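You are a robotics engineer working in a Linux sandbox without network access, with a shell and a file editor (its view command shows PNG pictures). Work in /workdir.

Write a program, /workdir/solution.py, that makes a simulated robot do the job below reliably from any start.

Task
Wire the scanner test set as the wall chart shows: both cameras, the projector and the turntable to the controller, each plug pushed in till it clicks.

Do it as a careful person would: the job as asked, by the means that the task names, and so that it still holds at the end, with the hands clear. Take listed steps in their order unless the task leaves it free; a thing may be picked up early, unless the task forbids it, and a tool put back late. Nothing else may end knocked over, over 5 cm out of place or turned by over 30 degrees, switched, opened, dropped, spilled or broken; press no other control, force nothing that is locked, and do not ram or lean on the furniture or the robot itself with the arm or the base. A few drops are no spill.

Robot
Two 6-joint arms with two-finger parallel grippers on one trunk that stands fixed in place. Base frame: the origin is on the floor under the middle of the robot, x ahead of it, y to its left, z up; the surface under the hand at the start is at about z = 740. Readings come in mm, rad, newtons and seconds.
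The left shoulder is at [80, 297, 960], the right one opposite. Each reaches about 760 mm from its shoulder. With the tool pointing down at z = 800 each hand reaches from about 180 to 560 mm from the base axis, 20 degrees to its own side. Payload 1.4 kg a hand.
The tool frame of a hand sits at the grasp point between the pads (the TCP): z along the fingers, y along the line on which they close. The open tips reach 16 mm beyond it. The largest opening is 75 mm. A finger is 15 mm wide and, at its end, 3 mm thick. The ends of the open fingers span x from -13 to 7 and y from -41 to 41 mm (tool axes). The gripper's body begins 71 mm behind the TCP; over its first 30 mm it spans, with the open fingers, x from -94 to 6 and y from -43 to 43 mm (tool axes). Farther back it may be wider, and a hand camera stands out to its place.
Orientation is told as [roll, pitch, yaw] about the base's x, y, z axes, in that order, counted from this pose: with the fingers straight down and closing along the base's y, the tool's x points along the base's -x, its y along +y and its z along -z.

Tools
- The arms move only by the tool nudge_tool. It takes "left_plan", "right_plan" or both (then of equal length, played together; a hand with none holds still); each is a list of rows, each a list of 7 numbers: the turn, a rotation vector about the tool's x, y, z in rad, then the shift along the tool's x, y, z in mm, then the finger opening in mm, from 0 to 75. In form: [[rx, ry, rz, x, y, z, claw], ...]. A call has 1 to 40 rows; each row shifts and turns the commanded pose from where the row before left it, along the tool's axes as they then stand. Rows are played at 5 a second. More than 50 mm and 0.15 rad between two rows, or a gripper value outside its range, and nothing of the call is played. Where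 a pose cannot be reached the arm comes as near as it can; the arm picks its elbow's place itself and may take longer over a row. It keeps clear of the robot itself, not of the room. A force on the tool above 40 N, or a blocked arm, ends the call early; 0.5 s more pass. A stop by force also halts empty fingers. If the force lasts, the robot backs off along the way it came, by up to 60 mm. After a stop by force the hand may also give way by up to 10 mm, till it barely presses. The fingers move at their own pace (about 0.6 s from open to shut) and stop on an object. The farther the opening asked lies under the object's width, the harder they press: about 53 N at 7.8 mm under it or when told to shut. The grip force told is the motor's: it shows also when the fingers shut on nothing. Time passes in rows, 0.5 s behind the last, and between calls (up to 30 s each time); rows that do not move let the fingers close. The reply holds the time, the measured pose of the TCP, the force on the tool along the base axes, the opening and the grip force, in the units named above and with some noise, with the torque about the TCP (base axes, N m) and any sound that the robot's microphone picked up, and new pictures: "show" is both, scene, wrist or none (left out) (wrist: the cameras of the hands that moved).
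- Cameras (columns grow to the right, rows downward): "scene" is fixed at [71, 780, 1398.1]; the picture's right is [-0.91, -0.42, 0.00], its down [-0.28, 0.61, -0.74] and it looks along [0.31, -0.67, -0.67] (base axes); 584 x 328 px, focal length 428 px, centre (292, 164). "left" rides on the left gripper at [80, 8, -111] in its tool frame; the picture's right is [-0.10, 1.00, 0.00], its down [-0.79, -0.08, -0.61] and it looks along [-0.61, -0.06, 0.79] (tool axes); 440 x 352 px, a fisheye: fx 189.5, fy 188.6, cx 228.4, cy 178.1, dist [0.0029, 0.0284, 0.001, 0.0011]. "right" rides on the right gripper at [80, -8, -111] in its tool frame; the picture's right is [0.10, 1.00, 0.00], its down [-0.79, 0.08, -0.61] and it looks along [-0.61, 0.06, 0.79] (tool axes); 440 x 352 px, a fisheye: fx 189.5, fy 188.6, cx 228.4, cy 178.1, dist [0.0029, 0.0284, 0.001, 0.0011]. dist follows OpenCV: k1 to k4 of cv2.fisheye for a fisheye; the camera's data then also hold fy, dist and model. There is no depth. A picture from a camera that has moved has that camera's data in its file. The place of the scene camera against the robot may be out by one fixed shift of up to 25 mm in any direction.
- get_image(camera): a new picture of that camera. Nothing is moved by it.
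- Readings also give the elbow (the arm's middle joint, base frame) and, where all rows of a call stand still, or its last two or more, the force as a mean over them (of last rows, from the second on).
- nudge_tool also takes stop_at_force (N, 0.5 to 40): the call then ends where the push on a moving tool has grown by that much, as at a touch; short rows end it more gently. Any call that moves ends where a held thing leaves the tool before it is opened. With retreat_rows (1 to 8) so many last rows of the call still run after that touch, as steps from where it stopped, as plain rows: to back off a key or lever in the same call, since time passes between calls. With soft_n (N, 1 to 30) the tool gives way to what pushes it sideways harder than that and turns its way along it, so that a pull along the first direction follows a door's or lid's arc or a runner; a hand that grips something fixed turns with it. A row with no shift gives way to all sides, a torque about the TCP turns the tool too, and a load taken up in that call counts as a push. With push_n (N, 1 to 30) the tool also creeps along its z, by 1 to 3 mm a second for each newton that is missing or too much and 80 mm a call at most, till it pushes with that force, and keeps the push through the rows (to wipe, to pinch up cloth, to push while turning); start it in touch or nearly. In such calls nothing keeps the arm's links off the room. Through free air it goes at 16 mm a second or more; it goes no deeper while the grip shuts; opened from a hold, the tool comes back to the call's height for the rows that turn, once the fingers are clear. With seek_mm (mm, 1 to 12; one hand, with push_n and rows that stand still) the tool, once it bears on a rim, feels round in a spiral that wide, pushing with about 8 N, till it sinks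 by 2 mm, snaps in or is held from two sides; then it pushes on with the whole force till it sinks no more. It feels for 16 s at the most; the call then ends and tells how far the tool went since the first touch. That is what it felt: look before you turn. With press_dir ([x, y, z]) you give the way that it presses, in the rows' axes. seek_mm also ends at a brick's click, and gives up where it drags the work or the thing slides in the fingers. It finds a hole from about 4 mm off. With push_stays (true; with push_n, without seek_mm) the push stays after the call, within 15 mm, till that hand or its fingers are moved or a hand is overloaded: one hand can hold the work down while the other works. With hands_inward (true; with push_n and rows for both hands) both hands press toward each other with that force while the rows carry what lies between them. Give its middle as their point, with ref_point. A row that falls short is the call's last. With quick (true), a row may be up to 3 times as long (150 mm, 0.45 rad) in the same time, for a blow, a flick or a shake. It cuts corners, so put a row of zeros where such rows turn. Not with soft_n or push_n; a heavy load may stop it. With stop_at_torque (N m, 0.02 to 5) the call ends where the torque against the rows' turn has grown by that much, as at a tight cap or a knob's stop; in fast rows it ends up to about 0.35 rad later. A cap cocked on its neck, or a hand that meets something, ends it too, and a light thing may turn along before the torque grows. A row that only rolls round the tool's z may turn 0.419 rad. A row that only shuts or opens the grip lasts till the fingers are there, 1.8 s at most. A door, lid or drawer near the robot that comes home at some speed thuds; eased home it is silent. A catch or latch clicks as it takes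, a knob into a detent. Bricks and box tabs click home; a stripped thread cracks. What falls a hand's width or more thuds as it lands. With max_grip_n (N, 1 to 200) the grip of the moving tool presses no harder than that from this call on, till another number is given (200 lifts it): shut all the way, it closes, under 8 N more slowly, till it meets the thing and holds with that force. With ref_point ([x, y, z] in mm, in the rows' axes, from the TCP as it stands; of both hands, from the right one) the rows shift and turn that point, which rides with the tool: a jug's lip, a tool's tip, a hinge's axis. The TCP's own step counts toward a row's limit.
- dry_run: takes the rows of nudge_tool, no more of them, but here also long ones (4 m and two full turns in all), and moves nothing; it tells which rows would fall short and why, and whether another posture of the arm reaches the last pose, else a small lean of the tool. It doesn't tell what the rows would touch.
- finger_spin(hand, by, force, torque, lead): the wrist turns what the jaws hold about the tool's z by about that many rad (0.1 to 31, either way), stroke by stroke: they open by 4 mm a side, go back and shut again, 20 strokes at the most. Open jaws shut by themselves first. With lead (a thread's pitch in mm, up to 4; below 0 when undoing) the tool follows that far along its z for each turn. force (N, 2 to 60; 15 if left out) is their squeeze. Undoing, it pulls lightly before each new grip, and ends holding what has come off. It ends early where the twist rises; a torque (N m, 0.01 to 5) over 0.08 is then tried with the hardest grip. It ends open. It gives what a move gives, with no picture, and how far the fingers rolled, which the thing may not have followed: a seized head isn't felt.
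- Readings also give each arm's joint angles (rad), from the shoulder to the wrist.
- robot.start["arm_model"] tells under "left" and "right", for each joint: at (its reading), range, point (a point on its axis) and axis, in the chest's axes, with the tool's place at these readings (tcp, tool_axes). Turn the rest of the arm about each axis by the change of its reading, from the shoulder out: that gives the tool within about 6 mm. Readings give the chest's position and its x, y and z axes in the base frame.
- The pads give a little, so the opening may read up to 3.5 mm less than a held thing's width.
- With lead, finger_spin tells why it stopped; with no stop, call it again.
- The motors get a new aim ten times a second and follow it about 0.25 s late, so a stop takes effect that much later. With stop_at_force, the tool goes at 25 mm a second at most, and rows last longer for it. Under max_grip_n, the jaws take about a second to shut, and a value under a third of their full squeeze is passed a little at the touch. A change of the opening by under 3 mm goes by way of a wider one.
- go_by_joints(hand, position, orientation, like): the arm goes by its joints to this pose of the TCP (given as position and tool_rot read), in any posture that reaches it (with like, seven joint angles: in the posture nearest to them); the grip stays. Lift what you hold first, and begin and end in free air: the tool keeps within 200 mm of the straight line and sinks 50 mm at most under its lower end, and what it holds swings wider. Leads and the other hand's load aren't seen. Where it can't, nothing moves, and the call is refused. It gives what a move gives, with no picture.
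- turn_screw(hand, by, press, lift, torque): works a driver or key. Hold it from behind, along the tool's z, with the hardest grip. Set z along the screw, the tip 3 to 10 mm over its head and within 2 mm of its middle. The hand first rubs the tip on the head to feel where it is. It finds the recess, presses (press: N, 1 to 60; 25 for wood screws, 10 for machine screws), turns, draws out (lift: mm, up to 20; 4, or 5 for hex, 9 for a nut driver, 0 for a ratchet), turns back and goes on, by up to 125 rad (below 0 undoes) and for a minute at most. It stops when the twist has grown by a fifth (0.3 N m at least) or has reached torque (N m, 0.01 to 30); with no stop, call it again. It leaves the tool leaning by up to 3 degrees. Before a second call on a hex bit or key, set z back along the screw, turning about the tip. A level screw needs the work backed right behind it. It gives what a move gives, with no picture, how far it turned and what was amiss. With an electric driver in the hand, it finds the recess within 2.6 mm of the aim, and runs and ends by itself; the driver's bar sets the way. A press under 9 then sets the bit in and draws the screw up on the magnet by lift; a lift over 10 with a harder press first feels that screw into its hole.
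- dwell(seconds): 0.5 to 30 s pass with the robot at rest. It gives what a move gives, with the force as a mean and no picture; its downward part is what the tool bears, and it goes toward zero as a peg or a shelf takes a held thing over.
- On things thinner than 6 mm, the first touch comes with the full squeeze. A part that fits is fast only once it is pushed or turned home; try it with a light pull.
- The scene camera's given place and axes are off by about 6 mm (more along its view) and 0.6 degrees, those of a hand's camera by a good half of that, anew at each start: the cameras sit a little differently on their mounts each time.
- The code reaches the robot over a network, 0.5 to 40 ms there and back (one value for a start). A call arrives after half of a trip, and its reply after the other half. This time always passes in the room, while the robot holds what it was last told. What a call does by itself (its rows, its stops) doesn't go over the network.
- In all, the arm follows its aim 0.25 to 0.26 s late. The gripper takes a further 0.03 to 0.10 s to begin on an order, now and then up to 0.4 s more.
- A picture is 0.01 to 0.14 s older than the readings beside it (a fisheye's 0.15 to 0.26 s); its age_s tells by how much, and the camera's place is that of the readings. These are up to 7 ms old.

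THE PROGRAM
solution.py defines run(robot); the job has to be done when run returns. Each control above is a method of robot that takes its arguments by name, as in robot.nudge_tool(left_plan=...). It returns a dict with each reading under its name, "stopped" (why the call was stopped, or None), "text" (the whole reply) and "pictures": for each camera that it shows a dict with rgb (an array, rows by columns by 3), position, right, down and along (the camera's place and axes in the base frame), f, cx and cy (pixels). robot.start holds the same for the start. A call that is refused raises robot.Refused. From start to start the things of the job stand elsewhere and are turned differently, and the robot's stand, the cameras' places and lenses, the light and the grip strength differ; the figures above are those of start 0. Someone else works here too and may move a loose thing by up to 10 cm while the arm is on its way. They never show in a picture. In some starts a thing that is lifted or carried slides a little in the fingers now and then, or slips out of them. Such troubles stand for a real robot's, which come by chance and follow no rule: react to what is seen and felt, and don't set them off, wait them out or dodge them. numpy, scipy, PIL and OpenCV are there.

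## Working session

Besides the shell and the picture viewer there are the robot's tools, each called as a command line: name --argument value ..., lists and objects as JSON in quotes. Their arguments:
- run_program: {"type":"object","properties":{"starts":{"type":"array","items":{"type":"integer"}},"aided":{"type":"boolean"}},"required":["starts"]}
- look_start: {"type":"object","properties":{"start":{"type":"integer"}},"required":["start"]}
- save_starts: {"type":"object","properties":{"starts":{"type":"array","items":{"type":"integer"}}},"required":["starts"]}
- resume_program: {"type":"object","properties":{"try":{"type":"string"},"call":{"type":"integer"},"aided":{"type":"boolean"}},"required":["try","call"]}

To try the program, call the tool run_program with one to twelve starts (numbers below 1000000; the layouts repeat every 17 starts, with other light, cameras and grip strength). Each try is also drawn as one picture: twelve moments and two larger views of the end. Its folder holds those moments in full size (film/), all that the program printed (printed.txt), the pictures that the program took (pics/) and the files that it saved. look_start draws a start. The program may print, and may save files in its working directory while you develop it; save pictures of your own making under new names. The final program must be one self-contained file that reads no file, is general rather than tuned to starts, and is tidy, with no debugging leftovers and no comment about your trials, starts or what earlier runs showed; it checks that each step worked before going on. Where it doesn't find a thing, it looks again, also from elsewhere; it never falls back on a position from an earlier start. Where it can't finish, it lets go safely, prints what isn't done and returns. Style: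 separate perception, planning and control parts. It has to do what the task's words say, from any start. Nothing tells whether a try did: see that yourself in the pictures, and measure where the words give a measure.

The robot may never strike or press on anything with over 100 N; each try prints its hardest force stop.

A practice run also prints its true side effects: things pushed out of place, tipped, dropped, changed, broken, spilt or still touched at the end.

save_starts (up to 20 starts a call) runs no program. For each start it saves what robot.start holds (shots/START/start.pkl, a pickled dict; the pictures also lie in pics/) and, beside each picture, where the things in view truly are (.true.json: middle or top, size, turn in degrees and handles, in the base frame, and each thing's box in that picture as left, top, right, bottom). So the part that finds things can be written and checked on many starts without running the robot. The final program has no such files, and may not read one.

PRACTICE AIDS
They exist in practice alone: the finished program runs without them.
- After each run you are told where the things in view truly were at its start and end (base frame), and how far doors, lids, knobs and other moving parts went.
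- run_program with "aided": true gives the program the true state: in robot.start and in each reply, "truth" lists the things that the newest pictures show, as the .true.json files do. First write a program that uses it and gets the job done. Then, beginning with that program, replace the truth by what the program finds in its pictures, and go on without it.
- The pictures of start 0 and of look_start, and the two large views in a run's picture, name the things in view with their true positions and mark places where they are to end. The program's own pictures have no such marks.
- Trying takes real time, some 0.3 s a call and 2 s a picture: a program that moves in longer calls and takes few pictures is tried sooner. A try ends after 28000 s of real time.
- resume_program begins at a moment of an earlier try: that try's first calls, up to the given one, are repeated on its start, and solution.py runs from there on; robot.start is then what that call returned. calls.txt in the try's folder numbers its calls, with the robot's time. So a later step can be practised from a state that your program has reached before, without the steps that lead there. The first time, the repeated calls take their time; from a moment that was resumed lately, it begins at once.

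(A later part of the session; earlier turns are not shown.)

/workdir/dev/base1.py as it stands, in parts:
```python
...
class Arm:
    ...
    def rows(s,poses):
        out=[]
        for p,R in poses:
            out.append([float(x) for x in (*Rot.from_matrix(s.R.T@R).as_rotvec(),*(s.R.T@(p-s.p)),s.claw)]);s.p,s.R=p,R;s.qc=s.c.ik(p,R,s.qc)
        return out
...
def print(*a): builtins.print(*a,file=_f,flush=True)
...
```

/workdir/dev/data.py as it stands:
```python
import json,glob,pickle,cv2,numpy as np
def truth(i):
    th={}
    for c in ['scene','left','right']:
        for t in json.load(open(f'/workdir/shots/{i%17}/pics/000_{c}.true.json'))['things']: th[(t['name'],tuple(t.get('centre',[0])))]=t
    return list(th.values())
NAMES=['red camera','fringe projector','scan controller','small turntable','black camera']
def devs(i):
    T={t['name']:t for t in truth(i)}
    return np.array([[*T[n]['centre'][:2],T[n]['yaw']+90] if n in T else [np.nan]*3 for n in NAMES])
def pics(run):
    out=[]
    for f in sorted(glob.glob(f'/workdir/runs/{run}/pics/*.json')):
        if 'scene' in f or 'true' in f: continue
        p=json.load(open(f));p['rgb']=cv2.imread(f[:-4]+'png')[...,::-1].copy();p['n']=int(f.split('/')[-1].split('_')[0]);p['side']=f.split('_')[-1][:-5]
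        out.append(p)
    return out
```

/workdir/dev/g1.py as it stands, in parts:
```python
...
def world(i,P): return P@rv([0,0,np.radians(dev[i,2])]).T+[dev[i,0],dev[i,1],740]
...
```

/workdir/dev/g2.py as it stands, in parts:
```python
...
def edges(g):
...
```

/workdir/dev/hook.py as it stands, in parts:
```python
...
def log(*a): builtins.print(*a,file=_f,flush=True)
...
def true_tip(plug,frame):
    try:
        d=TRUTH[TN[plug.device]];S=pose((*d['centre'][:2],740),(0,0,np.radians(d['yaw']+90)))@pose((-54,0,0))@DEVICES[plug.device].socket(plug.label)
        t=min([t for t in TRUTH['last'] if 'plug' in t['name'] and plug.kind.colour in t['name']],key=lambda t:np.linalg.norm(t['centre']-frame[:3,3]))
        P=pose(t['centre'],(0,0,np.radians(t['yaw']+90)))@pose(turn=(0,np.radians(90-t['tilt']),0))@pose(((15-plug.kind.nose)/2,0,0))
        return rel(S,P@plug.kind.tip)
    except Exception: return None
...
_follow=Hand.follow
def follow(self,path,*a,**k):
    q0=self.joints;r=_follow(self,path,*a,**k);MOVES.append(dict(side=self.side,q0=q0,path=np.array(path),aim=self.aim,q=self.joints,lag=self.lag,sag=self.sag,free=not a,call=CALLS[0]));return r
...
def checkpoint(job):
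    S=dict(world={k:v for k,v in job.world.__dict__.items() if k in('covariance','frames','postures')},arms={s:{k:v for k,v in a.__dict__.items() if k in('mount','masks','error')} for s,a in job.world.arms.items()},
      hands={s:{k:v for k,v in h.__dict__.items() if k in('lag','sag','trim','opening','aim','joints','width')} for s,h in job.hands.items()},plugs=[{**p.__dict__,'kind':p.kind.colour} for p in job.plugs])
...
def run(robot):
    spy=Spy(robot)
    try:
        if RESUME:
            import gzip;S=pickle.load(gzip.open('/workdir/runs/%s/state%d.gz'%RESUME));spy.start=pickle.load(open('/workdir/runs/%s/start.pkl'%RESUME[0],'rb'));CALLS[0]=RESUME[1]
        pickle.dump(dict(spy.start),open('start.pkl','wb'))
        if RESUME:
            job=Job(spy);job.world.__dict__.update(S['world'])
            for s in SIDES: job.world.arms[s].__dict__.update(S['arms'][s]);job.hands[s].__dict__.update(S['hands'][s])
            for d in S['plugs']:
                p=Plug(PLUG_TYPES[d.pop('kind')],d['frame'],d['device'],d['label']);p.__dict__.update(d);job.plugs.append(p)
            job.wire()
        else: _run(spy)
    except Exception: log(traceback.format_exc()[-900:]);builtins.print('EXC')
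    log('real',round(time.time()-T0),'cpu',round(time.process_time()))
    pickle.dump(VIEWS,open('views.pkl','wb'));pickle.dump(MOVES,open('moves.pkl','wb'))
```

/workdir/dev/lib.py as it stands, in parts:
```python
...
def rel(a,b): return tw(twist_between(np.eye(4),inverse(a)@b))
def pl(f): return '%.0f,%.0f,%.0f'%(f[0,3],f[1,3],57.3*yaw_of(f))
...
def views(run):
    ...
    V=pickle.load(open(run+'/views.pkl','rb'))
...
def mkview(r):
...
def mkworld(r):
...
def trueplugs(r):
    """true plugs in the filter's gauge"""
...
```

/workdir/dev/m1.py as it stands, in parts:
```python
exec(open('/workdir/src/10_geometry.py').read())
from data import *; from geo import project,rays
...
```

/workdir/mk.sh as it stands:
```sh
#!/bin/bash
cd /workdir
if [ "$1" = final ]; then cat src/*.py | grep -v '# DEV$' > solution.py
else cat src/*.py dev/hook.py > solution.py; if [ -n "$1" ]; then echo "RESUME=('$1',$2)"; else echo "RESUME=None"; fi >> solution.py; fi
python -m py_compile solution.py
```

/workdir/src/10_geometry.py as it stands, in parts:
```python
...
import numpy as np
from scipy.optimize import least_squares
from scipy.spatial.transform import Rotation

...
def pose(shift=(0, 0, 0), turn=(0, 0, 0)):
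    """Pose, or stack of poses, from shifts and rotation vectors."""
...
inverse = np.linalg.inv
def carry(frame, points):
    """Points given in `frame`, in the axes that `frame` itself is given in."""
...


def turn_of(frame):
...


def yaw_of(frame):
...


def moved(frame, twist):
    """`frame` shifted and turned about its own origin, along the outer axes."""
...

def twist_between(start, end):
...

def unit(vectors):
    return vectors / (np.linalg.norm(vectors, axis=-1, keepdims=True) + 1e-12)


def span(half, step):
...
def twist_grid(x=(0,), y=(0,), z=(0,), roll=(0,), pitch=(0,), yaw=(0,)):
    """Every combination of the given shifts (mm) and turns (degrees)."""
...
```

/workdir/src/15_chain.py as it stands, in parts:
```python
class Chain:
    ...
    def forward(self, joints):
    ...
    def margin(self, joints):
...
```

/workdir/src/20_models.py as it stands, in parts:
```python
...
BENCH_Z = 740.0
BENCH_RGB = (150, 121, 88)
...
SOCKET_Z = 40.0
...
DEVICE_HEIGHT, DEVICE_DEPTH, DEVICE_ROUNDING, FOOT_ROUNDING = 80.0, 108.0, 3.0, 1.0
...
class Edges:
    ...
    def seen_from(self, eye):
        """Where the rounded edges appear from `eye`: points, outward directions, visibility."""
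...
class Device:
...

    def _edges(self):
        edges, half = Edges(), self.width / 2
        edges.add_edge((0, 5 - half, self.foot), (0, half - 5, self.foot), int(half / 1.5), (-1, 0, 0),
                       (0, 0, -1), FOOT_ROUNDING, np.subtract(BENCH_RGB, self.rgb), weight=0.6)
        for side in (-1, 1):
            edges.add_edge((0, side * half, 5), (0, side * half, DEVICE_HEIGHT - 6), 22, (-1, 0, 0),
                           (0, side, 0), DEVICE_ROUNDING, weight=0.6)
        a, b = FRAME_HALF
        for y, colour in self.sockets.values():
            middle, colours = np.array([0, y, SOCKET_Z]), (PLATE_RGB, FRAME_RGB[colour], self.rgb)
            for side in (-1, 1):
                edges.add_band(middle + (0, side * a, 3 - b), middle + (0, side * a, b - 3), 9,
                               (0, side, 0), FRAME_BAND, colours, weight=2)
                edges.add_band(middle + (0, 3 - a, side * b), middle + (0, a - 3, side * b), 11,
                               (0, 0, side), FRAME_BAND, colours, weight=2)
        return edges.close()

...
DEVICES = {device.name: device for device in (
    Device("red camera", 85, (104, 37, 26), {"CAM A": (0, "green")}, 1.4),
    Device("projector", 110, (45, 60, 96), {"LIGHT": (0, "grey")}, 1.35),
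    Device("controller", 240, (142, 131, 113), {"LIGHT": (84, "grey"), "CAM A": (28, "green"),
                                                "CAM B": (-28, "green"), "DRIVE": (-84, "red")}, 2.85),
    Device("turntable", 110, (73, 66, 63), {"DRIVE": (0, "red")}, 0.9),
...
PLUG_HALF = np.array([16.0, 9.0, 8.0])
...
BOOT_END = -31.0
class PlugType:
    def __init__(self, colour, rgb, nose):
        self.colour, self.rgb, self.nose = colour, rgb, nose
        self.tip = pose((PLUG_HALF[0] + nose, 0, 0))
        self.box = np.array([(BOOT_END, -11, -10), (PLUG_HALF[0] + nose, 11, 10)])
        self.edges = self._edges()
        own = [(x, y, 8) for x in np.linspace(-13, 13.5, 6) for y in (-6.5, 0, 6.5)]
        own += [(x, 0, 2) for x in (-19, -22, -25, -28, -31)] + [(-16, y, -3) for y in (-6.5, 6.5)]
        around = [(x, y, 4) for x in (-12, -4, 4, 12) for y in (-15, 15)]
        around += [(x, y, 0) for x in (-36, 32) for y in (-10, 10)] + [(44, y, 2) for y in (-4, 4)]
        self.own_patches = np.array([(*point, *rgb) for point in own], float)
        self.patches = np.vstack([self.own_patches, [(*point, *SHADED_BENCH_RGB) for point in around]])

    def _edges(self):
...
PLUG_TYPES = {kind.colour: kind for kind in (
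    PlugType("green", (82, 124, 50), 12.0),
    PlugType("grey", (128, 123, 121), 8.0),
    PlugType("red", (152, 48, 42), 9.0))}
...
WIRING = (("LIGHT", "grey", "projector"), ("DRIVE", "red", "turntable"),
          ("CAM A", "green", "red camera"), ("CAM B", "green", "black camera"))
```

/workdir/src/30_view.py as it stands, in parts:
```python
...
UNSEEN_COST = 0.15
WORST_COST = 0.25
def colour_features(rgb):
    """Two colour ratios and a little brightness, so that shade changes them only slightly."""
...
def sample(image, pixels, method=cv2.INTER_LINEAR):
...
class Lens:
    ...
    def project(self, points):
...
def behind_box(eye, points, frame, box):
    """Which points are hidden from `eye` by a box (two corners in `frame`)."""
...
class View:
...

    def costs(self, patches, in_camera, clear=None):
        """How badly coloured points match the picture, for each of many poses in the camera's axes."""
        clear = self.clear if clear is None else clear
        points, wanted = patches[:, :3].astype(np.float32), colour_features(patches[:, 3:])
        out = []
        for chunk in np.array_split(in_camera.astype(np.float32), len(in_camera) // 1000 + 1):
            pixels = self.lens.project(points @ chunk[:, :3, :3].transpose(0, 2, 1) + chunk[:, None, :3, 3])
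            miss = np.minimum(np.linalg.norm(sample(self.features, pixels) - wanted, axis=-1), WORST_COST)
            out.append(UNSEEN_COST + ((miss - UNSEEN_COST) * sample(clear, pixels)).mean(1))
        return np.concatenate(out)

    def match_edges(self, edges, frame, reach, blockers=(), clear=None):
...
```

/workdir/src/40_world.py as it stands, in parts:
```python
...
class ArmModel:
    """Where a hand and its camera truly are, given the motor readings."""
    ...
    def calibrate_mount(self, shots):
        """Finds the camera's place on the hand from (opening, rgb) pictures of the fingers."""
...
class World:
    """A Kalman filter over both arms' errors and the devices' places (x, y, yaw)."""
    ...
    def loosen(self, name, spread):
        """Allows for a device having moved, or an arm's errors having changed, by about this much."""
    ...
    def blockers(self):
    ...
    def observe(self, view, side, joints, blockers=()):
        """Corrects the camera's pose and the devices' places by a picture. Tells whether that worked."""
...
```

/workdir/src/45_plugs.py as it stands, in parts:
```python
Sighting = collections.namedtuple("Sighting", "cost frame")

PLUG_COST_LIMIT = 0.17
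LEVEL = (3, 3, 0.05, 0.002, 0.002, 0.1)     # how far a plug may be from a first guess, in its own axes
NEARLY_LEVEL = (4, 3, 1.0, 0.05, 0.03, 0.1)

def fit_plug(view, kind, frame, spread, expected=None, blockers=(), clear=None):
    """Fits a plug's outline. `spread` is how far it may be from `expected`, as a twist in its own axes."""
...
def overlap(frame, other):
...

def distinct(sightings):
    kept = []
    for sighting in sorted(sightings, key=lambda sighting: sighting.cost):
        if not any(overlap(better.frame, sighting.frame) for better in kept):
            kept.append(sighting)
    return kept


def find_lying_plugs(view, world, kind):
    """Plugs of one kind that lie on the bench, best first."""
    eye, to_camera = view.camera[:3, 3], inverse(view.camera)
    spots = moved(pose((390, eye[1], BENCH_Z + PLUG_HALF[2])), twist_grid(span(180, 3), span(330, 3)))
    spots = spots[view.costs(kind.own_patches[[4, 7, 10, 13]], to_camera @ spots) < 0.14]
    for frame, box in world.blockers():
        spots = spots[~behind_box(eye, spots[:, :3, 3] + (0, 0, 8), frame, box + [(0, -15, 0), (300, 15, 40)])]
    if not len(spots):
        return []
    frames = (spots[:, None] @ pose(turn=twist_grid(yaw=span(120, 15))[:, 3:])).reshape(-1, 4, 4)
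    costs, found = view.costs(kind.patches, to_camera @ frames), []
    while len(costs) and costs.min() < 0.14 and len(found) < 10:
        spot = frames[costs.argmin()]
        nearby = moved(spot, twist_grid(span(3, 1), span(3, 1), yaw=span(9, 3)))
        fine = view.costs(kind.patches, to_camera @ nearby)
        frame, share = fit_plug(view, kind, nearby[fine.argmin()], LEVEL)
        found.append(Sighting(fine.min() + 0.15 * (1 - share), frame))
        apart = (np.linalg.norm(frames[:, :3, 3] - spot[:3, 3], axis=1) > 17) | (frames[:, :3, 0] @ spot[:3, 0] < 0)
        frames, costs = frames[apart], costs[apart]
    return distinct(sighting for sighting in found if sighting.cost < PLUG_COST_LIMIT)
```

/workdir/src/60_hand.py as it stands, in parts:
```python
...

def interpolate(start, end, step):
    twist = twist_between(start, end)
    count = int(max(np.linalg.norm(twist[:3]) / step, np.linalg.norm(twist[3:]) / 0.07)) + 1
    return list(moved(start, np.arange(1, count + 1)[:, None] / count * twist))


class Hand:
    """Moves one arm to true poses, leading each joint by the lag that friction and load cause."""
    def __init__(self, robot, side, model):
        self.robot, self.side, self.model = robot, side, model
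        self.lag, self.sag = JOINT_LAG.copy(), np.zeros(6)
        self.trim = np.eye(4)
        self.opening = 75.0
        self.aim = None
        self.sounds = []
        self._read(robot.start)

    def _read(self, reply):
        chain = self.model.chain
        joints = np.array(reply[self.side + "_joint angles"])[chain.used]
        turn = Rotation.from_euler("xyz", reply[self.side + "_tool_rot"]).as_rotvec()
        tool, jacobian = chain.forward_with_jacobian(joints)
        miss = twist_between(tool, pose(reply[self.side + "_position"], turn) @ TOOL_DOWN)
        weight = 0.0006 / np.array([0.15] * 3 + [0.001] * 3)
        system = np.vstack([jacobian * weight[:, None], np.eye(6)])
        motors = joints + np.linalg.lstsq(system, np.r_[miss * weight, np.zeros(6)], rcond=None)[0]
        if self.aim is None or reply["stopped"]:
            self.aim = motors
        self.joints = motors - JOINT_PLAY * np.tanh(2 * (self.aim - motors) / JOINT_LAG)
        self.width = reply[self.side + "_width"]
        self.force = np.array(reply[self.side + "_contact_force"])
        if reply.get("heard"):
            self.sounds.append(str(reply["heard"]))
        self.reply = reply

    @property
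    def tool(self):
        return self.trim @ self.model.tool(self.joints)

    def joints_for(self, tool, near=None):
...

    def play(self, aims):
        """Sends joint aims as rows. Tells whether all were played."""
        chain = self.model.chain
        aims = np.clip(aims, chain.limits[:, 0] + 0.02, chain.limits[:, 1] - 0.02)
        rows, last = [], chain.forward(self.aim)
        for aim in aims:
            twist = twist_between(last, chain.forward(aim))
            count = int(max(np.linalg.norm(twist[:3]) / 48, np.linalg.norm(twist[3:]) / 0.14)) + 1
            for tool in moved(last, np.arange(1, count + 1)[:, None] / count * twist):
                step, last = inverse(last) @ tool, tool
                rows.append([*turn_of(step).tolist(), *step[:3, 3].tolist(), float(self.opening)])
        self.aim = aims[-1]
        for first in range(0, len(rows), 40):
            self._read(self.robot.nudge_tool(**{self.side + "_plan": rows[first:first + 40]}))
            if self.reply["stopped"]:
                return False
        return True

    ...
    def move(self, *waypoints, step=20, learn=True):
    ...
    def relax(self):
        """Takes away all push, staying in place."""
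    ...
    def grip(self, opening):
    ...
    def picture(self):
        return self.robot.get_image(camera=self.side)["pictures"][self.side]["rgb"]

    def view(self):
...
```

```bash
cd /workdir; python - <<'E'
p='src/20_models.py';s=open(p).read()
i=s.index('        own = [(x, y, 8)');j=s.index('    def _edges(self):\n        edges, axes')
s=s[:i]+'\n'+s[j:]
open(p,'w').write(s)
p='src/30_view.py';s=open(p).read()
s=s.replace('''    def costs(self, patches, in_camera, clear=None):
        """How badly coloured points match the picture, for each of many poses in the camera's axes."""
        clear = self.clear if clear is None else clear
        points, wanted = patches[:, :3].astype(np.float32), colour_features(patches[:, 3:])
        out = []
        for chunk in np.array_split(in_camera.astype(np.float32), len(in_camera) // 1000 + 1):
            pixels = self.lens.project(points @ chunk[:, :3, :3].transpose(0, 2, 1) + chunk[:, None, :3, 3])
            miss = np.minimum(np.linalg.norm(sample(self.features, pixels) - wanted, axis=-1), WORST_COST)
            out.append(UNSEEN_COST + ((miss - UNSEEN_COST) * sample(clear, pixels)).mean(1))
        return np.concatenate(out)
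''','''    def _projections(self, points, in_camera):
        points = np.float32(points)
        for chunk in np.array_split(np.float32(in_camera), len(in_camera) // 1000 + 1):
            yield self.lens.project(points @ chunk[:, :3, :3].transpose(0, 2, 1) + chunk[:, None, :3, 3])

    def costs(self, patches, in_camera):
        """How badly coloured points match the picture, for each of many poses in the camera's axes."""
        wanted, out = colour_features(patches[:, 3:]), []
        for pixels in self._projections(patches[:, :3], in_camera):
            miss = np.minimum(np.linalg.norm(sample(self.features, pixels) - wanted, axis=-1), WORST_COST)
            out.append(UNSEEN_COST + ((miss - UNSEEN_COST) * sample(self.clear, pixels)).mean(1))
        return np.concatenate(out)

    def likeness(self, rgb):
        """Image that is 1 where the picture has this colour, -1 where it has another, 0 where it is blind."""
        wanted, bench = colour_features([rgb, BENCH_RGB])[:, :2]
        miss = np.linalg.norm(self.features[..., :2] - wanted, axis=-1) / np.linalg.norm(bench - wanted)
        bright = np.clip(5 * self.rgb.mean(-1) / np.mean(rgb) - 1.2, 0, 1)
        return np.float32((2 * np.clip(1.5 - 2 * miss, 0, 1) * bright - 1) * self.clear)

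    def mean_at(self, image, points, frames):
        """An image's mean over the points of a body, for each of many poses of the body."""
        return np.concatenate([sample(image, pixels).mean(1)
                               for pixels in self._projections(points, inverse(self.camera) @ frames)])
''')
open(p,'w').write(s)
p='src/45_plugs.py';s=open(p).read()
i=s.index('def distinct')
s=s[:i]+'''def distinct(sightings):
    kept = []
    for sighting in sorted(sightings, key=lambda sighting: -sighting.score):
        if not any(overlap(better.frame, sighting.frame) for better in kept):
            kept.append(sighting)
    return kept


def outline_scores(view, likeness, kind, near, frames):
    """For poses close to `near`: how well the plug's colour fills the plug's outline and ends there (-1 to 1)."""
    eye = carry(inverse(near), view.camera[:3, 3])

    def beside(box, points):
        return points[~behind_box(eye, eye + 3 * (points - eye), np.eye(4), box)]

    points, outward, visible = (values[::2] for values in kind.edges.seen_from(eye))
    body = np.array([-PLUG_HALF - 1, PLUG_HALF + 1])
    inside = np.vstack([(points - 2 * outward)[visible], beside(body, np.linspace((-20, 0, 0), (-42, 0, -1), 12))])
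    outside = np.vstack([beside(BOOT_BOX, (points + 2.5 * outward)[visible]),
                         beside(body, np.linspace((20, 0, 0), (42, 0, -1), 12))])
    return (view.mean_at(likeness, inside, frames) - view.mean_at(likeness, outside, frames)) / 2


def best_outline(view, likeness, kind, near, *grids):
    """The best of the poses around `near`, for one grid of twists in the plug's axes after the other."""
    for grid in grids:
        frames = near @ pose(grid[:, :3], grid[:, 3:])
        scores = outline_scores(view, likeness, kind, near, frames)
        near = frames[scores.argmax()]
    return Sighting(scores.max(), near)


def find_lying_plugs(view, world, kind):
    """Plugs of one kind that lie on the bench, best first."""
    eye, likeness = view.camera[:3, 3], view.likeness(kind.rgb)
    core = [(x, y, 0) for x in (-14, -5, 5, 14) for y in (-6, 6)]
    around = [(x, y, 0) for x in (-30, -10, 10, 30) for y in (-21, 21)]
    spots = moved(pose((390, eye[1], LYING_Z)), twist_grid(span(180, 4), span(330, 4)))
    spots = spots[view.mean_at(likeness, core[2:6], spots) > 0.3]
    for frame, box in world.blockers():
        spots = spots[~behind_box(eye, spots[:, :3, 3] + (0, 0, 8), frame, box + [(0, -15, 0), (300, 15, 40)])]
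    if not len(spots):
        return []
    frames = (spots[:, None] @ pose(turn=twist_grid(yaw=range(-90, 90, 15))[:, 3:])).reshape(-1, 4, 4)
    scores, found = view.mean_at(likeness, core, frames) - 0.5 * view.mean_at(likeness, around, frames), []
    while len(scores) and scores.max() > 0.6 and len(found) < 20:
        spot = frames[scores.argmax()]
        for heading in (0, np.pi):
            score, frame = best_outline(view, likeness, kind, spot @ pose(turn=(0, 0, heading)),
                                        twist_grid(span(15, 3), span(10, 2.5), yaw=span(30, 10)),
                                        twist_grid(span(6, 2), span(4, 2), yaw=span(20, 5)),
                                        twist_grid(span(2, 1), span(2, 1), yaw=span(6, 2)))
            frame, share = fit_plug(view, kind, frame, LEVEL)
            found.append(Sighting(0.65 * score + 0.35 * share, frame))
        apart = np.linalg.norm(frames[:, :3, 3] - spot[:3, 3], axis=1) > 17
        frames, scores = frames[apart], scores[apart]
    return distinct(sighting for sighting in found if sighting.score > PLUG_SCORE_LIMIT)


'''
s=s.replace('"cost frame"','"score frame"').replace('PLUG_COST_LIMIT = 0.17','PLUG_SCORE_LIMIT = 0.5\nLYING_Z = BENCH_Z + PLUG_HALF[2]\nBOOT_BOX = np.array([(-60, -7, -7), (-10, 7, 7)])')
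open(p,'w').write(s)
E
cat > dev/t1.py <<'E'
exec(open('/workdir/dev/lib.py').read())
import time
good=[];t=time.time();n=0
for run in sys.argv[1:]:
  for i,r in enumerate(views(run)):
    if 'plug' in r or not r['truth']: continue
    v=mkview(r);W=mkworld(r);T=trueplugs(r)
    for k in PLUG_TYPES.values():
        F=find_lying_plugs(v,W,k);n+=1;used=set()
        for kk,f in T:
            if kk is not k or f[2,3]>755: continue
            d=np.linalg.norm((f-v.camera)[:3,3]);m=[(j,s) for j,s in enumerate(F) if np.linalg.norm((s.frame-f)[:2,3])<10 and abs(rel(f,s.frame)[5])<20]
            if m: used.add(m[0][0]);good.append((d,m[0][1].score,*rel(f,m[0][1].frame)[[0,1,5]]))
            elif d<330 and v.mean_at(v.clear,k.edges.point,f[None])[0]>.9: print('miss',run,i,k.colour,pl(f),round(d))
        for j,s in enumerate(F):
            if j not in used and s.score>.6: print('false',run,i,k.colour,pl(s.frame),round(float(s.score),2),'cam',v.camera[:3,3].round())
g=np.array(good);print((time.time()-t)/n)
for a,b in((0,200),(200,300),(300,500)):
    m=g[(g[:,0]>a)&(g[:,0]<b)];print(a,len(m),np.percentile(m[:,1],[0,5,50]).round(2),m[:,2:].mean(0).round(1),m[:,2:].std(0).round(1))
E
python dev/t1.py 011
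```

```text
false 011 14 red 381,11,85 0.61 cam [296. 213. 871.]
false 011 16 red 483,497,78 0.64 cam [287. 338. 823.]
false 011 21 green 379,106,-71 0.69 cam [302. 357. 873.]
miss 011 54 green 290,-223,-15 198
false 011 57 grey 484,-146,-83 0.61 cam [239. 124. 844.]
0.1319712139311291
0 38 [0.61 0.7  0.87] [-1.6  0.5 -0.3] [0.6 0.7 1.1]
200 27 [0.69 0.76 0.88] [-1.9  0.  -0.5] [0.6 0.9 1.6]
300 20 [0.75 0.78 0.85] [-2.2  0.1  0.4] [0.5 1.2 2.8]
```

```bash
cd /workdir; python - <<'E'
p='src/10_geometry.py';s=open(p).read()
s=s.replace('from scipy.optimize import least_squares\n','from scipy.optimize import least_squares, linear_sum_assignment\nfrom scipy.sparse import coo_matrix\nfrom scipy.sparse.csgraph import dijkstra\n')
s=s.replace('''def unit(vectors):''','''def distance(frame, other):
    return np.linalg.norm(frame[..., :3, 3] - other[..., :3, 3], axis=-1)


def unit(vectors):''')
open(p,'w').write(s)
p='src/45_plugs.py';s=open(p).read()
s=s.replace('apart = np.linalg.norm(frames[:, :3, 3] - spot[:3, 3], axis=1) > 17','apart = distance(frames, spot) > 17')
s+='''def follow_plug(view, kind, near):
    """A plug at rest that is known to within some millimetres."""
    score, frame = best_outline(view, view.likeness(kind.rgb), kind, near,
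                                twist_grid(span(8, 2), span(6, 2), yaw=span(9, 3)),
                                twist_grid(span(2, 1), span(2, 1), yaw=span(3, 1.5)))
    frame, share = fit_plug(view, kind, frame, NEARLY_LEVEL)
    return Sighting(0.65 * score + 0.35 * share, frame)


def find_socketed_plug(view, kind, seat):
    """A plug that sticks in its socket, all the way or not."""
    score, frame = best_outline(view, view.likeness(kind.rgb), kind, seat, twist_grid(np.arange(-kind.nose, 1)))
    frame, share = fit_plug(view, kind, frame, (4, 0.3, 0.3, 0.01, 0.02, 0.02))
    return Sighting(0.65 * score + 0.35 * share, frame)


def find_held_plug(view, kind, expected):
    """The plug between the fingers, which may have slid or tilted there."""
    def fit(near, spread):
        frame, share = fit_plug(view, kind, near, spread, clear=np.float32(view.lens.lit))
        return Sighting(0.5 * outline_scores(view, likeness, kind, frame, frame[None])[0] + 0.5 * share, frame)

    likeness = view.likeness(kind.rgb)
    in_place = fit(expected, FIRMLY_HELD)
    slides = twist_grid((-8, 0, 8), z=span(7.5, 2.5), pitch=span(10, 10))
    slid = max((fit(near, LOOSELY_HELD) for near in expected @ pose(slides[:, :3], slides[:, 3:])),
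               key=lambda sighting: sighting.score)
    log('   held', round(float(in_place.score), 2), rel(expected, in_place.frame), '|', round(float(slid.score), 2), rel(expected, slid.frame))  # DEV
    return (slid.frame, True) if slid.score > in_place.score + 0.12 else (in_place.frame, False)


def clutter_at(view, plug, spots):
    """How much of the room needed to lay a plug down and grasp it again is taken by leads, spot by spot."""
    clutter = np.float32(np.max([view.likeness(kind.rgb) for kind in PLUG_TYPES.values()], axis=0) > 0.2)
    corners = view.pixels(carry(plug.frame, list(itertools.product(*plug.kind.box.T))))
    cv2.fillConvexPoly(clutter, cv2.convexHull(np.int32(corners)), 0)
    return view.mean_at(clutter, twist_grid(span(24, 3), span(20, 2.5), (-5,))[:, :3], spots)


def cable_distances(views, kind, frames):
    """The way along the cables from each plug to each other one; bare bench counts many times over."""
    cell = 3.0
    x, y = np.meshgrid(np.arange(130, 540, cell), span(600, cell), indexing="ij")
    points = np.stack([x, y, np.full(x.shape, BENCH_Z + 3)], -1)
    evidence, weights = 0, 1e-9
    for view in views:
        pixels = view.pixels(points)
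        weight = (300 / np.linalg.norm(points - view.camera[:3, 3], axis=-1)) ** 8
        evidence = evidence + weight * sample(view.likeness(kind.rgb), pixels)
        weights = weights + weight * sample(view.clear, pixels)
    toll = np.interp(evidence / weights, (-1, -0.2, 0.5), (20, 3, 1)).ravel()
    index = np.arange(toll.size).reshape(x.shape)
    graph = 0
    for here, there, length in ((index[1:], index[:-1], 1), (index[:, 1:], index[:, :-1], 1),
                                (index[1:, 1:], index[:-1, :-1], 1.41), (index[1:, :-1], index[:-1, 1:], 1.41)):
        here, there = here.ravel(), there.ravel()
        graph = graph + coo_matrix((cell * length * (toll[here] + toll[there]) / 2, (here, there)), (toll.size,) * 2)
    boots = [np.linalg.norm(points - carry(frame, (BOOT_END, 0, 0)), axis=-1).argmin() for frame in frames]
    return dijkstra(graph, directed=False, indices=boots)[:, boots]


'''
s=s.replace('NEARLY_LEVEL = (4, 3, 1.0, 0.05, 0.03, 0.1)','NEARLY_LEVEL = (3, 3, 0.6, 0.05, 0.02, 0.1)\nFIRMLY_HELD = (0.7, 1, 1.5, 0.01, 0.03, 0.01)\nLOOSELY_HELD = (3, 1, 3, 0.01, 0.1, 0.01)')
open(p,'w').write(s)

p='src/60_hand.py';s=open(p).read()
i=s.index('    def play(self');j=s.index('    def follow(self')
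s=s[:i]+'''    def _rows(self, tools):
        """Rows that take the commanded pose through these poses."""
        steps = inverse([self.model.chain.forward(self.aim), *tools[:-1]]) @ np.array(tools)
        return [[*turn_of(step).tolist(), *step[:3, 3].tolist(), float(self.opening)] for step in steps]

    def reaches(self, *tools):
        """Whether the arm can go through these poses, with room to spare for leading its joints."""
        chain, joints, aims = self.model.chain, self.joints, []
        for tool in (*route(self.tool, tools[0]), *tools[1:], pose((-15, 0, -8)) @ tools[-1]):
            joints = self.joints_for(tool, joints)
            if chain.margin(joints) < 0.06 or distance(self.trim @ self.model.tool(joints), tool) > 1:
                return False
            aims.append(chain.forward(joints))
        return "fall short" not in self.robot.dry_run(**{self.side + "_plan": self._rows(aims)})["text"]

    def play(self, aims):
        """Sends joint aims as rows. Tells whether all were played."""
        chain = self.model.chain
        aims = np.clip(aims, chain.limits[:, 0] + 0.02, chain.limits[:, 1] - 0.02)
        tools = [chain.forward(self.aim)]
        for aim in aims:
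            tools += interpolate(tools[-1], chain.forward(aim), 48, 0.14)
        rows, self.aim = self._rows(tools[1:]), aims[-1]
        for first in range(0, len(rows), 40):
            self._read(self.robot.nudge_tool(**{self.side + "_plan": rows[first:first + 40]}))
            if self.reply["stopped"]:
                return False
            if "out of reach" in self.reply["text"]:
                self._aim_here()
                return False
        return True

    def _aim_here(self):
        """Makes the commanded pose known again after a row fell short."""
        here = self.reply
        self.aim = np.array(here[self.side + "_joint angles"])[self.model.chain.used]
        try:
            self._read(self.robot.go_by_joints(hand=self.side, position=here[self.side + "_position"],
                                               orientation=here[self.side + "_tool_rot"],
                                               like=here[self.side + "_joint angles"]))
        except self.robot.Refused:
            self._read(here)

'''+s[j:]
s=s.replace('def interpolate(start, end, step):','def interpolate(start, end, step, turn=0.07):').replace('np.linalg.norm(twist[3:]) / 0.07','np.linalg.norm(twist[3:]) / turn')
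s=s.replace('''        if reply.get("heard"):
            self.sounds.append(str(reply["heard"]))
        self.reply = reply
''','''        self.reply = reply
        self._listen(reply)

    def _listen(self, reply):
        self.clicked |= any(sound in str(reply.get("heard")) for sound in ("snap", "click"))
''').replace('self.sounds = []','self.clicked = False')
s=s.replace('''        return self.robot.get_image(camera=self.side)["pictures"][self.side]["rgb"]
''','''        reply = self.robot.get_image(camera=self.side)
        self._listen(reply)
        return reply["pictures"][self.side]["rgb"]
''')
open(p,'w').write(s)
E
cat > src/50_plan.py <<'E'
# ============================================================================
# Planning
# ============================================================================

SIDES = {"left": 1, "right": -1}
TOOL_DOWN = np.diag([-1.0, 1.0, -1.0, 1.0])
TRAVEL_Z = BENCH_Z + 140
GRASP_OPENING = 36.0
HAND_FRONT = [(x, side * y, z) for side in (-1, 1)       # tool axes: the fingers' and the gripper's leading edge
              for x, y, z in np.linspace((-13, 22, 16), (-94, 43, -71), 6)]


def leaning(position, pitch, yaw=0):
    """Tool pose with the fingers raised forward from straight down by `pitch` degrees."""
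    return pose(position, (0, 0, np.radians(yaw))) @ pose(turn=(0, -np.radians(pitch), 0)) @ TOOL_DOWN


# Grasps are poses of the tool in a plug's frame. Only the first keeps the fingers off the device
# when the plug goes home; the steep ones serve to lay a plug where the first can be reached.
GRASP = leaning((-10, 0, 10), 35)
STEEP_GRASPS = [leaning((-6, 0, 10.5), pitch, yaw) for yaw in (0, 180) for pitch in (20, 10, 0, -10, -20)]


def above(frame, grasp, height=36):
    return pose((0, 0, height)) @ frame @ grasp


def mirrored(side, x, y, height, pitch, yaw=0):
    """A pose given for the left hand, for either hand."""
    return leaning((x, SIDES[side] * y, BENCH_Z + height), pitch, SIDES[side] * yaw)


def parking(side):
    return mirrored(side, 330, 380, 200, 25)


def sides_for(y):
    """Both sides, the nearer first."""
    return sorted(SIDES, key=lambda side: -SIDES[side] * y)


def at_height(frame, z):
    return pose((0, 0, max(z - frame[2, 3], 0))) @ frame


def lying(x, y, yaw):
    return pose((x, y, LYING_Z), (0, 0, yaw))


def route(start, end):
    """Waypoints for an empty hand: over the top of the devices, unless the way is short."""
    if np.linalg.norm((end - start)[:2, 3]) < 30 and np.linalg.norm(twist_between(start, end)[3:]) < 0.3:
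        return [end]
    return [at_height(start, TRAVEL_Z), at_height(end, TRAVEL_Z), end]


def room_ahead(world, points):
    """How far these points are from the front of the nearest device that stands in their way."""
    room = np.inf
    for name, frame in world.frames.items():
        x, y, z = carry(inverse(frame), points).T
        facing = (abs(y) < DEVICES[name].width / 2 + 20) & (z < DEVICE_HEIGHT + 15)
        room = min([room, *-x[facing]])
    return room


class Plug:
    """One end of a lead, and the socket that it belongs in."""

    def __init__(self, kind, frame, device, label):
        self.kind, self.frame, self.device, self.label = kind, frame, device, label
        self.seated = False

    def __str__(self):
        return f"{self.kind.colour} plug for {self.label} on the {self.device}"

    def socket(self, world):
        return world.socket(self.device, self.label)

    def seat(self, world):
        return self.socket(world) @ pose((-PLUG_HALF[0], 0, 0))

    def leading_points(self, frame, hold):
        return np.vstack([carry(frame @ inverse(hold), HAND_FRONT), (frame @ self.kind.tip)[:3, 3]])


def sockets_for(colour):
    """The (device, label) that the plugs of one colour go to, lead by lead."""
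    return [(device, label) for label, lead, far in WIRING if lead == colour for device in ("controller", far)]


def plan_plugs(world, kind, frames, cable):
    """Gives each plug of one kind its socket, so that each lead joins like labels; in the order of the work."""
    sockets = sockets_for(kind.colour)

    def lead_cost(one, other):
        between = inverse(frames[one]) @ frames[other]
        askew = abs(between[0, 3]) / 20 + abs(yaw_of(between)) / 0.1    # decides where two cables touch
        return cable[one, other] / 40 + min(askew, 5)

    def cost(order):
        carried = sum(distance(frames[k], world.socket(*socket)) for k, socket in zip(order, sockets))
        return carried / 300 + sum(map(lead_cost, order[::2], order[1::2]))

    order = min(itertools.permutations(range(len(frames))), key=cost)
    log('pairing', np.round(sorted(map(cost, [o for o in itertools.permutations(range(len(frames))) if o[1::2] == order[1::2]])), 1))  # DEV
    plugs = [Plug(kind, frames[k], *socket) for k, socket in zip(order, sockets)]
    foremost_first = sorted(zip(plugs[::2], plugs[1::2]), key=lambda lead: -lead[0].frame[0, 3])
    return [plug for lead in foremost_first for plug in lead]


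def match_sightings(plugs, sightings, reach):
    """Which sighting shows which plug, if few of them have moved and none by more than `reach`."""
    costs = np.full((len(plugs), len(sightings) + len(plugs)), np.sqrt(reach) + 4)
    for row, plug in enumerate(plugs):
        for column, (score, frame) in enumerate(sightings):
            costs[row, column] = np.sqrt(distance(plug.frame, frame)) + 40 * max(0.8 - score, 0)
    return {plugs[row]: sightings[column].frame
            for row, column in zip(*linear_sum_assignment(costs)) if column < len(sightings)}


def carry_route(world, plug, hold, others, start, end):
    """Frames that a held plug passes from `start` to `end`, clear of the devices and the seated plugs."""
    line = moved(start, np.linspace(0, 1, 7)[:, None] * twist_between(start, end))
    crossed = any((abs(carry(inverse(other.seat(world)), line[:, :3, 3])[:, :2] - (-20, 0)) < (75, 30)).all(1).any()
                  for other in others if other.seated)
    height = BENCH_Z + SOCKET_Z + 24 if crossed else max(end[2, 3], LYING_Z + 25)
    frames = [at_height(frame, height) for frame in line]
    for frame in frames[1:-1]:
        frame[0, 3] -= max(15 - room_ahead(world, plug.leading_points(frame, hold)), 0)
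    return [*frames, end]


def laying_pose(spot, hold):
    """A plug's frame for letting it go at `spot`, nose up where the hand would be too steep otherwise."""
    tilt = np.clip(np.radians(15) - np.arcsin(inverse(hold)[0, 2]), 0, np.radians(25))
    return spot @ pose((0, 0, 2 + 12 * tilt), (0, -tilt, 0))


def laying_spots(view, world, plug, grasp, nearest):
    """Places at or beyond `nearest` to lay a plug down, the best first."""
    spots = moved(nearest, twist_grid(range(0, 50, 10), span(60, 6)))
    hold = inverse(grasp)
    cramped = [max(12 - room_ahead(world, plug.leading_points(laying_pose(spot, hold), hold)), 0) for spot in spots]
    costs = (distance(spots, nearest) + 0.5 * distance(spots, plug.seat(world))
             + 600 * clutter_at(view, plug, spots) + 20 * np.array(cramped))
    return spots[np.argsort(costs)]


E
cat > src/70_task.py <<'E'
# ============================================================================
# The job
# ============================================================================

WALL_POSES = ((430, 450, 340, 55), (400, 520, 380, 65, 15), (430, 380, 400, 70))
DEVICE_LOOKS = ((350, 130, 190, 45), (390, 300, 130, 45), (340, 40, 170, 40), (320, 220, 240, 45))
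BENCH_LOOKS = (((330, 110, 150, 10), (330, 340, 150, 10)),
               ((370, 20, 150, 30), (370, 220, 150, 30), (370, 430, 150, 30)),
               ((300, 60, 200, 5), (300, 280, 200, 5), (310, 480, 200, 5)))
PLUG_WIDTH = 17.1   # what the opening reads with a plug held
PUSHES = (1, 2, 3, 4.5, 7, 9, 11, 12.5, 14, 15.5, 17)   # N
AIM_OFFSETS = ((0, 0), (0, -1.8), (0, 1.8), (1.5, 0), (-1.5, 0), (0, -3.6), (0, 3.6))


class Setback(Exception):
    """A step did not work; the text says which."""


class Cell:
    """The robot's two hands and what it knows of the bench."""

    def __init__(self, robot):
        arms = {side: ArmModel(robot.start, side) for side in SIDES}
        self.hands = {side: Hand(robot, side, arm) for side, arm in arms.items()}
        self.world = World(arms)
        self.plugs = []

    def look(self, hand, held=()):
        view = hand.view()
        seated = [(plug.seat(self.world), plug.kind.box) for plug in self.plugs if plug.seated]
        view.placed = self.world.observe(view, hand.side, hand.joints, [*seated, *held])
        if view.placed:
            hand.trim = view.camera @ inverse(hand.model.tool(hand.joints) @ hand.model.mount)
        return view

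    def travel(self, hand, goal):
        if distance(goal, hand.tool) > 60:
            hand.trim = np.eye(4)
        hand.move(*route(hand.tool, goal), step=35)

    def park(self, *sides):
        for side in sides:
            if distance(parking(side), self.hands[side].tool) > 40:
                self.travel(self.hands[side], parking(side))

    def take(self, side):
        """One hand, with the other out of its way."""
        self.park(*SIDES.keys() - {side})
        return self.hands[side]

    def look_from(self, side, tool):
        hand = self.take(side)
        self.travel(hand, tool)
        return self.look(hand)

    def calibrate(self, hand):
        """Finds the camera's place on the hand, holding the fingers up against the wall."""
        for place in WALL_POSES:
            hand.move(mirrored(hand.side, *place), step=40)
            shots = []
            for opening in (75, GRASP_OPENING, PLUG_WIDTH):
                hand.grip(opening)
                shots.append((hand.width, hand.picture()))
            if hand.model.calibrate_mount(shots):
                return
        raise Setback(f"the {hand.side} hand's camera does not show its fingers")

    def survey(self):
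        """Finds the devices and the plugs, and settles which plug goes where."""
        for side in SIDES:
            placed = 0
            for place in DEVICE_LOOKS:
                if placed < 2:
                    placed += self.look_from(side, mirrored(side, *place)).placed
        views, sightings = [], {colour: [] for colour in PLUG_TYPES}
        for places in BENCH_LOOKS:
            for side, place in itertools.product(reversed(SIDES), places):
                view = self.look_from(side, mirrored(side, *place))
                if view.placed:
                    views.append(view)
                    for colour, kind in PLUG_TYPES.items():
                        sightings[colour] = distinct(sightings[colour] + find_lying_plugs(view, self.world, kind))
            for c, f in sightings.items(): log(c, [(round(float(s.score), 2), pl(s.frame)) for s in f])  # DEV
            missing = [name for name in DEVICES if name not in self.world.frames]
            missing += [f"a {colour} plug" for colour, found in sightings.items()
                        if sum(sighting.score > 0.68 for sighting in found) < len(sockets_for(colour))]
            if not missing:
                break
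        else:
            raise Setback("not found: " + ", ".join(missing))
        for colour in dict.fromkeys(colour for _, colour, _ in WIRING):
            frames = [sighting.frame for sighting in sightings[colour][:len(sockets_for(colour))]]
            kind = PLUG_TYPES[colour]
            self.plugs += plan_plugs(self.world, kind, frames, cable_distances(views, kind, frames))

    def locate(self, view, plug, reach):
        """Updates the loose plugs of this one's kind from a picture. Tells whether this one was seen."""
        loose = [other for other in self.plugs if other.kind is plug.kind and not other.seated]
        found = find_lying_plugs(view, self.world, plug.kind)
        log('   locate', pl(plug.frame), [(round(float(s.score), 2), pl(s.frame)) for s in found])  # DEV
        seen = match_sightings(loose, found, reach)
        stuck = find_socketed_plug(view, plug.kind, plug.seat(self.world))
        if plug not in seen and stuck.score > 0.6:
            seen[plug] = stuck.frame
        for other, frame in seen.items():
            if other is plug or distance(other.frame, frame) < 40:
                other.frame = frame
        return plug in seen

    def search(self, plug):
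        """Looks for a plug from farther off."""
        for aside, reach in ((0, 150), (-90, 200), (90, 200), (-200, 400), (200, 400)):
            y = np.clip(plug.frame[1, 3] + aside, -480, 480)
            for x, pitch in ((370, 35), (320, 10)):
                if self.locate(self.look_from(sides_for(y)[0], leaning((x, y, BENCH_Z + 150), pitch)), plug, reach):
                    return
        raise Setback("it is nowhere to be seen")

    def choose_grasp(self, plug):
        seat = plug.seat(self.world)
        for side in sides_for(plug.frame[1, 3] + seat[1, 3]):
            hand = self.take(side)
            for grasp in (GRASP, *STEEP_GRASPS):
                if hand.reaches(above(plug.frame, grasp), plug.frame @ grasp):
                    return hand, grasp
        raise Setback("it lies out of reach")

    def approach(self, plug):
        """Brings a hand over the plug, wherever it is by now."""
        for _ in range(5):
            hand, grasp = self.choose_grasp(plug)
            expected, hand.opening = plug.frame, GRASP_OPENING
            self.travel(hand, above(plug.frame, grasp))
            if not self.locate(self.look(hand), plug, 130):
                self.search(plug)
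            elif distance(expected, plug.frame) < 12 and abs(yaw_of(inverse(expected) @ plug.frame)) < 0.3:
                if hand.reaches(above(plug.frame, grasp), plug.frame @ grasp):
                    return hand, grasp
        raise Setback("the hand did not get over it")

    def bring_forward(self, hand, plug, grasp):
        """Lays a plug where it can be grasped for plugging in."""
        x, y = plug.frame[:2, 3]
        view = self.look_from(hand.side, leaning((max(x + 20, 330), y, TRAVEL_Z), 30))
        ahead = yaw_of(plug.seat(self.world))
        while x < 420 and not hand.reaches(lying(x - 15, y, ahead) @ GRASP):
            x += 12
        turn = yaw_of(inverse(plug.frame) @ plug.seat(self.world))
        for left_to_turn in (0, 0.35 * turn, 0.65 * turn):
            spot = laying_spots(view, self.world, plug, grasp, lying(x, y, ahead - left_to_turn))[0]
            if hand.reaches(above(plug.frame, grasp), laying_pose(spot, inverse(grasp)) @ grasp):
                log('   lay at', pl(spot), 'grasp pitch', round(57.3 * np.arcsin(grasp[0, 2])))  # DEV
                self.travel(hand, above(plug.frame, grasp))
                HeldPlug(self, hand, plug, grasp).lay_down(spot)
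                return
        raise Setback("there is no place to lay it")

    def let_go(self, hand):
        hand.relax()
        hand.grip(GRASP_OPENING)
        hand.move(pose((0, 0, 36)) @ hand.tool, step=10, learn=False)

    def is_seated(self, view, plug):
        seat = plug.seat(self.world)
        score, frame = find_socketed_plug(view, plug.kind, seat)
        log('   seated?', plug.label, plug.device, round(float(score), 2), rel(seat, frame))  # DEV
        return score > 0.5 and distance(frame, seat) < 3.5

    def connect(self, plug):
        log('==', plug, pl(plug.frame), 'call', CALLS[0]); checkpoint(self)  # DEV
        hand, grasp = self.approach(plug)
        if grasp is not GRASP:
            self.bring_forward(hand, plug, grasp)
            return
        origin = lying(*plug.frame[:2, 3], yaw_of(plug.frame))
        held = HeldPlug(self, hand, plug, grasp)
        if not held.plug_in():
            held.lay_down(origin)
            raise Setback("it did not click")
        self.let_go(hand)
        plug.seated = self.is_seated(self.look(hand), plug)
        if not plug.seated:
            raise Setback("it clicked, but is not seen in its socket")

    def inspect(self):
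        """Looks at every seated plug once more; from close by if there is any doubt."""
        for side in SIDES:
            near = [plug for plug in self.plugs if plug.seated
                    and sides_for(plug.seat(self.world)[1, 3] - self.world.frames["controller"][1, 3])[0] == side]
            if near:
                x, y, _ = np.mean([plug.seat(self.world)[:3, 3] for plug in near], axis=0)
                view = self.look_from(side, leaning((x - 60, y, TRAVEL_Z), 45))
                for plug in [plug for plug in near if not self.is_seated(view, plug)]:
                    plug.seated = self.is_seated(self.look_from(side, above(plug.seat(self.world), GRASP)), plug)

    def let_all_go(self):
        for hand in self.hands.values():
            if hand.opening == 0:
                self.let_go(hand)

    def wire(self):
        for _ in range(3):
            for plug, _ in itertools.product(self.plugs, range(5)):
                try:
                    if not plug.seated:
                        self.connect(plug)
                except Setback as setback:
                    print(f"{plug}: {setback}")
                    log('   SETBACK', setback)  # DEV
                    self.let_all_go()
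            self.inspect()
            if all(plug.seated for plug in self.plugs):
                return


class HeldPlug:
    """A plug in a hand. Making one picks the plug up, from just above it."""

    def __init__(self, cell, hand, plug, grasp):
        self.cell, self.world, self.hand, self.plug = cell, cell.world, hand, plug
        hand.move(above(plug.frame, grasp, 18), step=8)
        score, frame = follow_plug(cell.look(hand), plug.kind, plug.frame)
        log('   follow', round(float(score), 2), rel(plug.frame, frame))  # DEV
        if score < PLUG_SCORE_LIMIT:
            raise Setback("it is no longer where it was")
        plug.frame = frame
        for _ in range(3):
            hand.move(frame @ grasp, step=5, learn=False)
            miss = carry(inverse(frame), hand.tool[:3, 3]) - grasp[:3, 3]
            log('   down', miss.round(1), hand.force)  # DEV
            if (abs(miss) < (2.5, 3, 1.5)).all():
                break
        hand.grip(0)
        if abs(hand.width - PLUG_WIDTH) > 1.2:
            raise Setback(f"the fingers closed to {hand.width} mm, which is not its width")
        cell.look(hand, [(frame, plug.kind.box)])
        x, _, z, _, pitch, _ = twist_between(np.eye(4), grasp @ inverse(hand.tool) @ frame)
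        self.hold = self.settled_hold = inverse(grasp) @ pose((x, 0, z), (0, pitch, 0))
        log('   gripped', hand.width, rel(inverse(grasp), self.hold), 'est', rel(plug.socket(self.world), self.frame @ plug.kind.tip), 'true', true_tip(plug, frame))  # DEV

    @property
    def frame(self):
        return self.hand.tool @ self.hold

    @property
    def tip(self):
        """The end of the plug's nose in the axes of its socket."""
        return (inverse(self.plug.socket(self.world)) @ self.frame @ self.plug.kind.tip)[:3, 3]

    def tool_for(self, depth, offset=(0, 0)):
        return self.plug.socket(self.world) @ pose((depth, *offset)) @ inverse(self.hold @ self.plug.kind.tip)

    def check(self):
        self.plug.frame = lying(*self.frame[:2, 3], yaw_of(self.frame))
        if self.hand.width < PLUG_WIDTH - 4 or "left the" in str(self.hand.reply["stopped"]):
            raise Setback("it slipped out of the fingers")

    def measure(self):
        """Looks at the socket and at how the plug sits in the fingers."""
        self.check()
        hand, kind = self.hand, self.plug.kind
        view = self.cell.look(hand, [(self.frame, kind.box)])
        frame, slid = find_held_plug(view, kind, hand.tool @ self.settled_hold)
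        view.rec.update(plug=frame, prior=hand.tool @ self.settled_hold, kind=kind.colour, end=(self.plug.device, self.plug.label))  # DEV
        self.hold = inverse(hand.tool) @ frame
        if slid:
            self.settled_hold = self.hold
        log('   tip', rel(self.plug.socket(self.world), frame @ kind.tip), 'true', true_tip(self.plug, frame), 'SLID' * slid)  # DEV

    def carry_to(self, goal):
        frames = carry_route(self.world, self.plug, self.hold, self.cell.plugs, self.frame, goal)
        self.hand.move(*(frame @ inverse(self.hold) for frame in frames), step=12)
        self.check()

    def lay_down(self, spot):
        goal = laying_pose(spot, self.hold)
        self.carry_to(pose((0, 0, 6)) @ goal)
        self.hand.move(goal @ inverse(self.hold), step=4, learn=False)
        self.check()
        self.cell.let_go(self.hand)

    def line_up(self, offset):
        """Brings the nose to just before the socket, looking on the way."""
        for _ in range(5):
            depth, aside = self.tip[0], np.linalg.norm(self.tip[1:] - offset)
            if depth > -9 and aside < 4:
                return True
            if depth > -35 and aside < 15:
                self.hand.move(self.tool_for(-5 if aside < 7 else -12, offset), step=4, learn=depth < -12)
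            else:
                self.carry_to(self.tool_for(-20) @ self.hold)
            self.measure()
        return False

    def push(self, offset):
        """Pushes harder step by step, keeping the plug in line, till it clicks."""
        hand, correction = self.hand, np.zeros(6)
        hand.clicked = False
        if self.tip[0] < -2:
            hand.move(self.tool_for(-1, offset), step=3, learn=False)
        for force in PUSHES:
            depth = self.tip[0]
            correction += 0.6 * (hand.joints_for(self.tool_for(depth, offset)) - hand.joints)
            bend = hand.bend(force * self.plug.socket(self.world)[:3, 0], (self.hold @ self.plug.kind.tip)[:3, 3])
            done = hand.follow([hand.joints_for(self.tool_for(depth + 2, offset))], correction + bend, learn=False)
            log('   push', force, rel(self.plug.socket(self.world), self.frame @ self.plug.kind.tip), hand.force, hand.width)  # DEV
            self.check()
            if hand.clicked or not done or self.tip[0] > self.plug.kind.nose + 22:
                break
        hand.relax()
        self.world.loosen(self.plug.device, (8, 4, 0.08))
        return hand.clicked

    def plug_in(self):
        """Tells whether the plug has latched: it clicked, or it is home and withstands a light pull."""
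        for offset in AIM_OFFSETS:
            if not self.line_up(offset):
                return False
            if self.push(offset):
                return True
            self.measure()
            hand = self.hand
            for pull in (0, 2, 4):
                if self.tip[0] > -4:
                    bend = hand.bend(-pull * self.frame[:3, 0], (self.hold @ self.plug.kind.tip)[:3, 3])
                    hand.follow([hand.joints_for(self.frame @ pose((-8, 0, 0)) @ inverse(self.hold))], bend, learn=False)
                    log('   pull', pull, self.tip.round(1), hand.force)  # DEV
            if hand.clicked or self.tip[0] > self.plug.kind.nose - 4:
                return True
            hand.move(self.tool_for(-14, offset), step=4, learn=False)
        return False


def run(robot):
    cell = Cell(robot)
    try:
        for hand in cell.hands.values():
            cell.calibrate(hand)
        cell.survey()
        cell.wire()
    except (Setback, robot.Refused) as trouble:
        print("Stopped early:", trouble)
    cell.let_all_go()
    cell.park(*SIDES)
    undone = [str(plug) for plug in cell.plugs if not plug.seated] if cell.plugs else ["all plugs"]
    print("Not done: " + "; ".join(undone) if undone else "All eight plugs are home.")
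E
sed -i 's/Job\b/Cell/g; s/job.wire()/job.wire();job.park(*SIDES)/' dev/hook.py; sed -i "s/np.radians(90-t\['tilt'\])/np.radians(t['tilt']-90)/" dev/hook.py; ./mk.sh
cat > lg.sh <<'E'
#!/bin/bash
# compact log
f=$(ls -d /workdir/runs/$1* | head -1)/log.txt
awk '/^   push/{p=$0;n++;next} {if(p!="" && $1!="!!"){print p;p=""} print}' $f | grep -v -E "${2:-^  look.* True .* \[\] |None snap}" | sed 's/, /,/g; s/np.float64//g' | cut -c1-${3:-150}
E
chmod +x lg.sh
```

```text
(no output)
```

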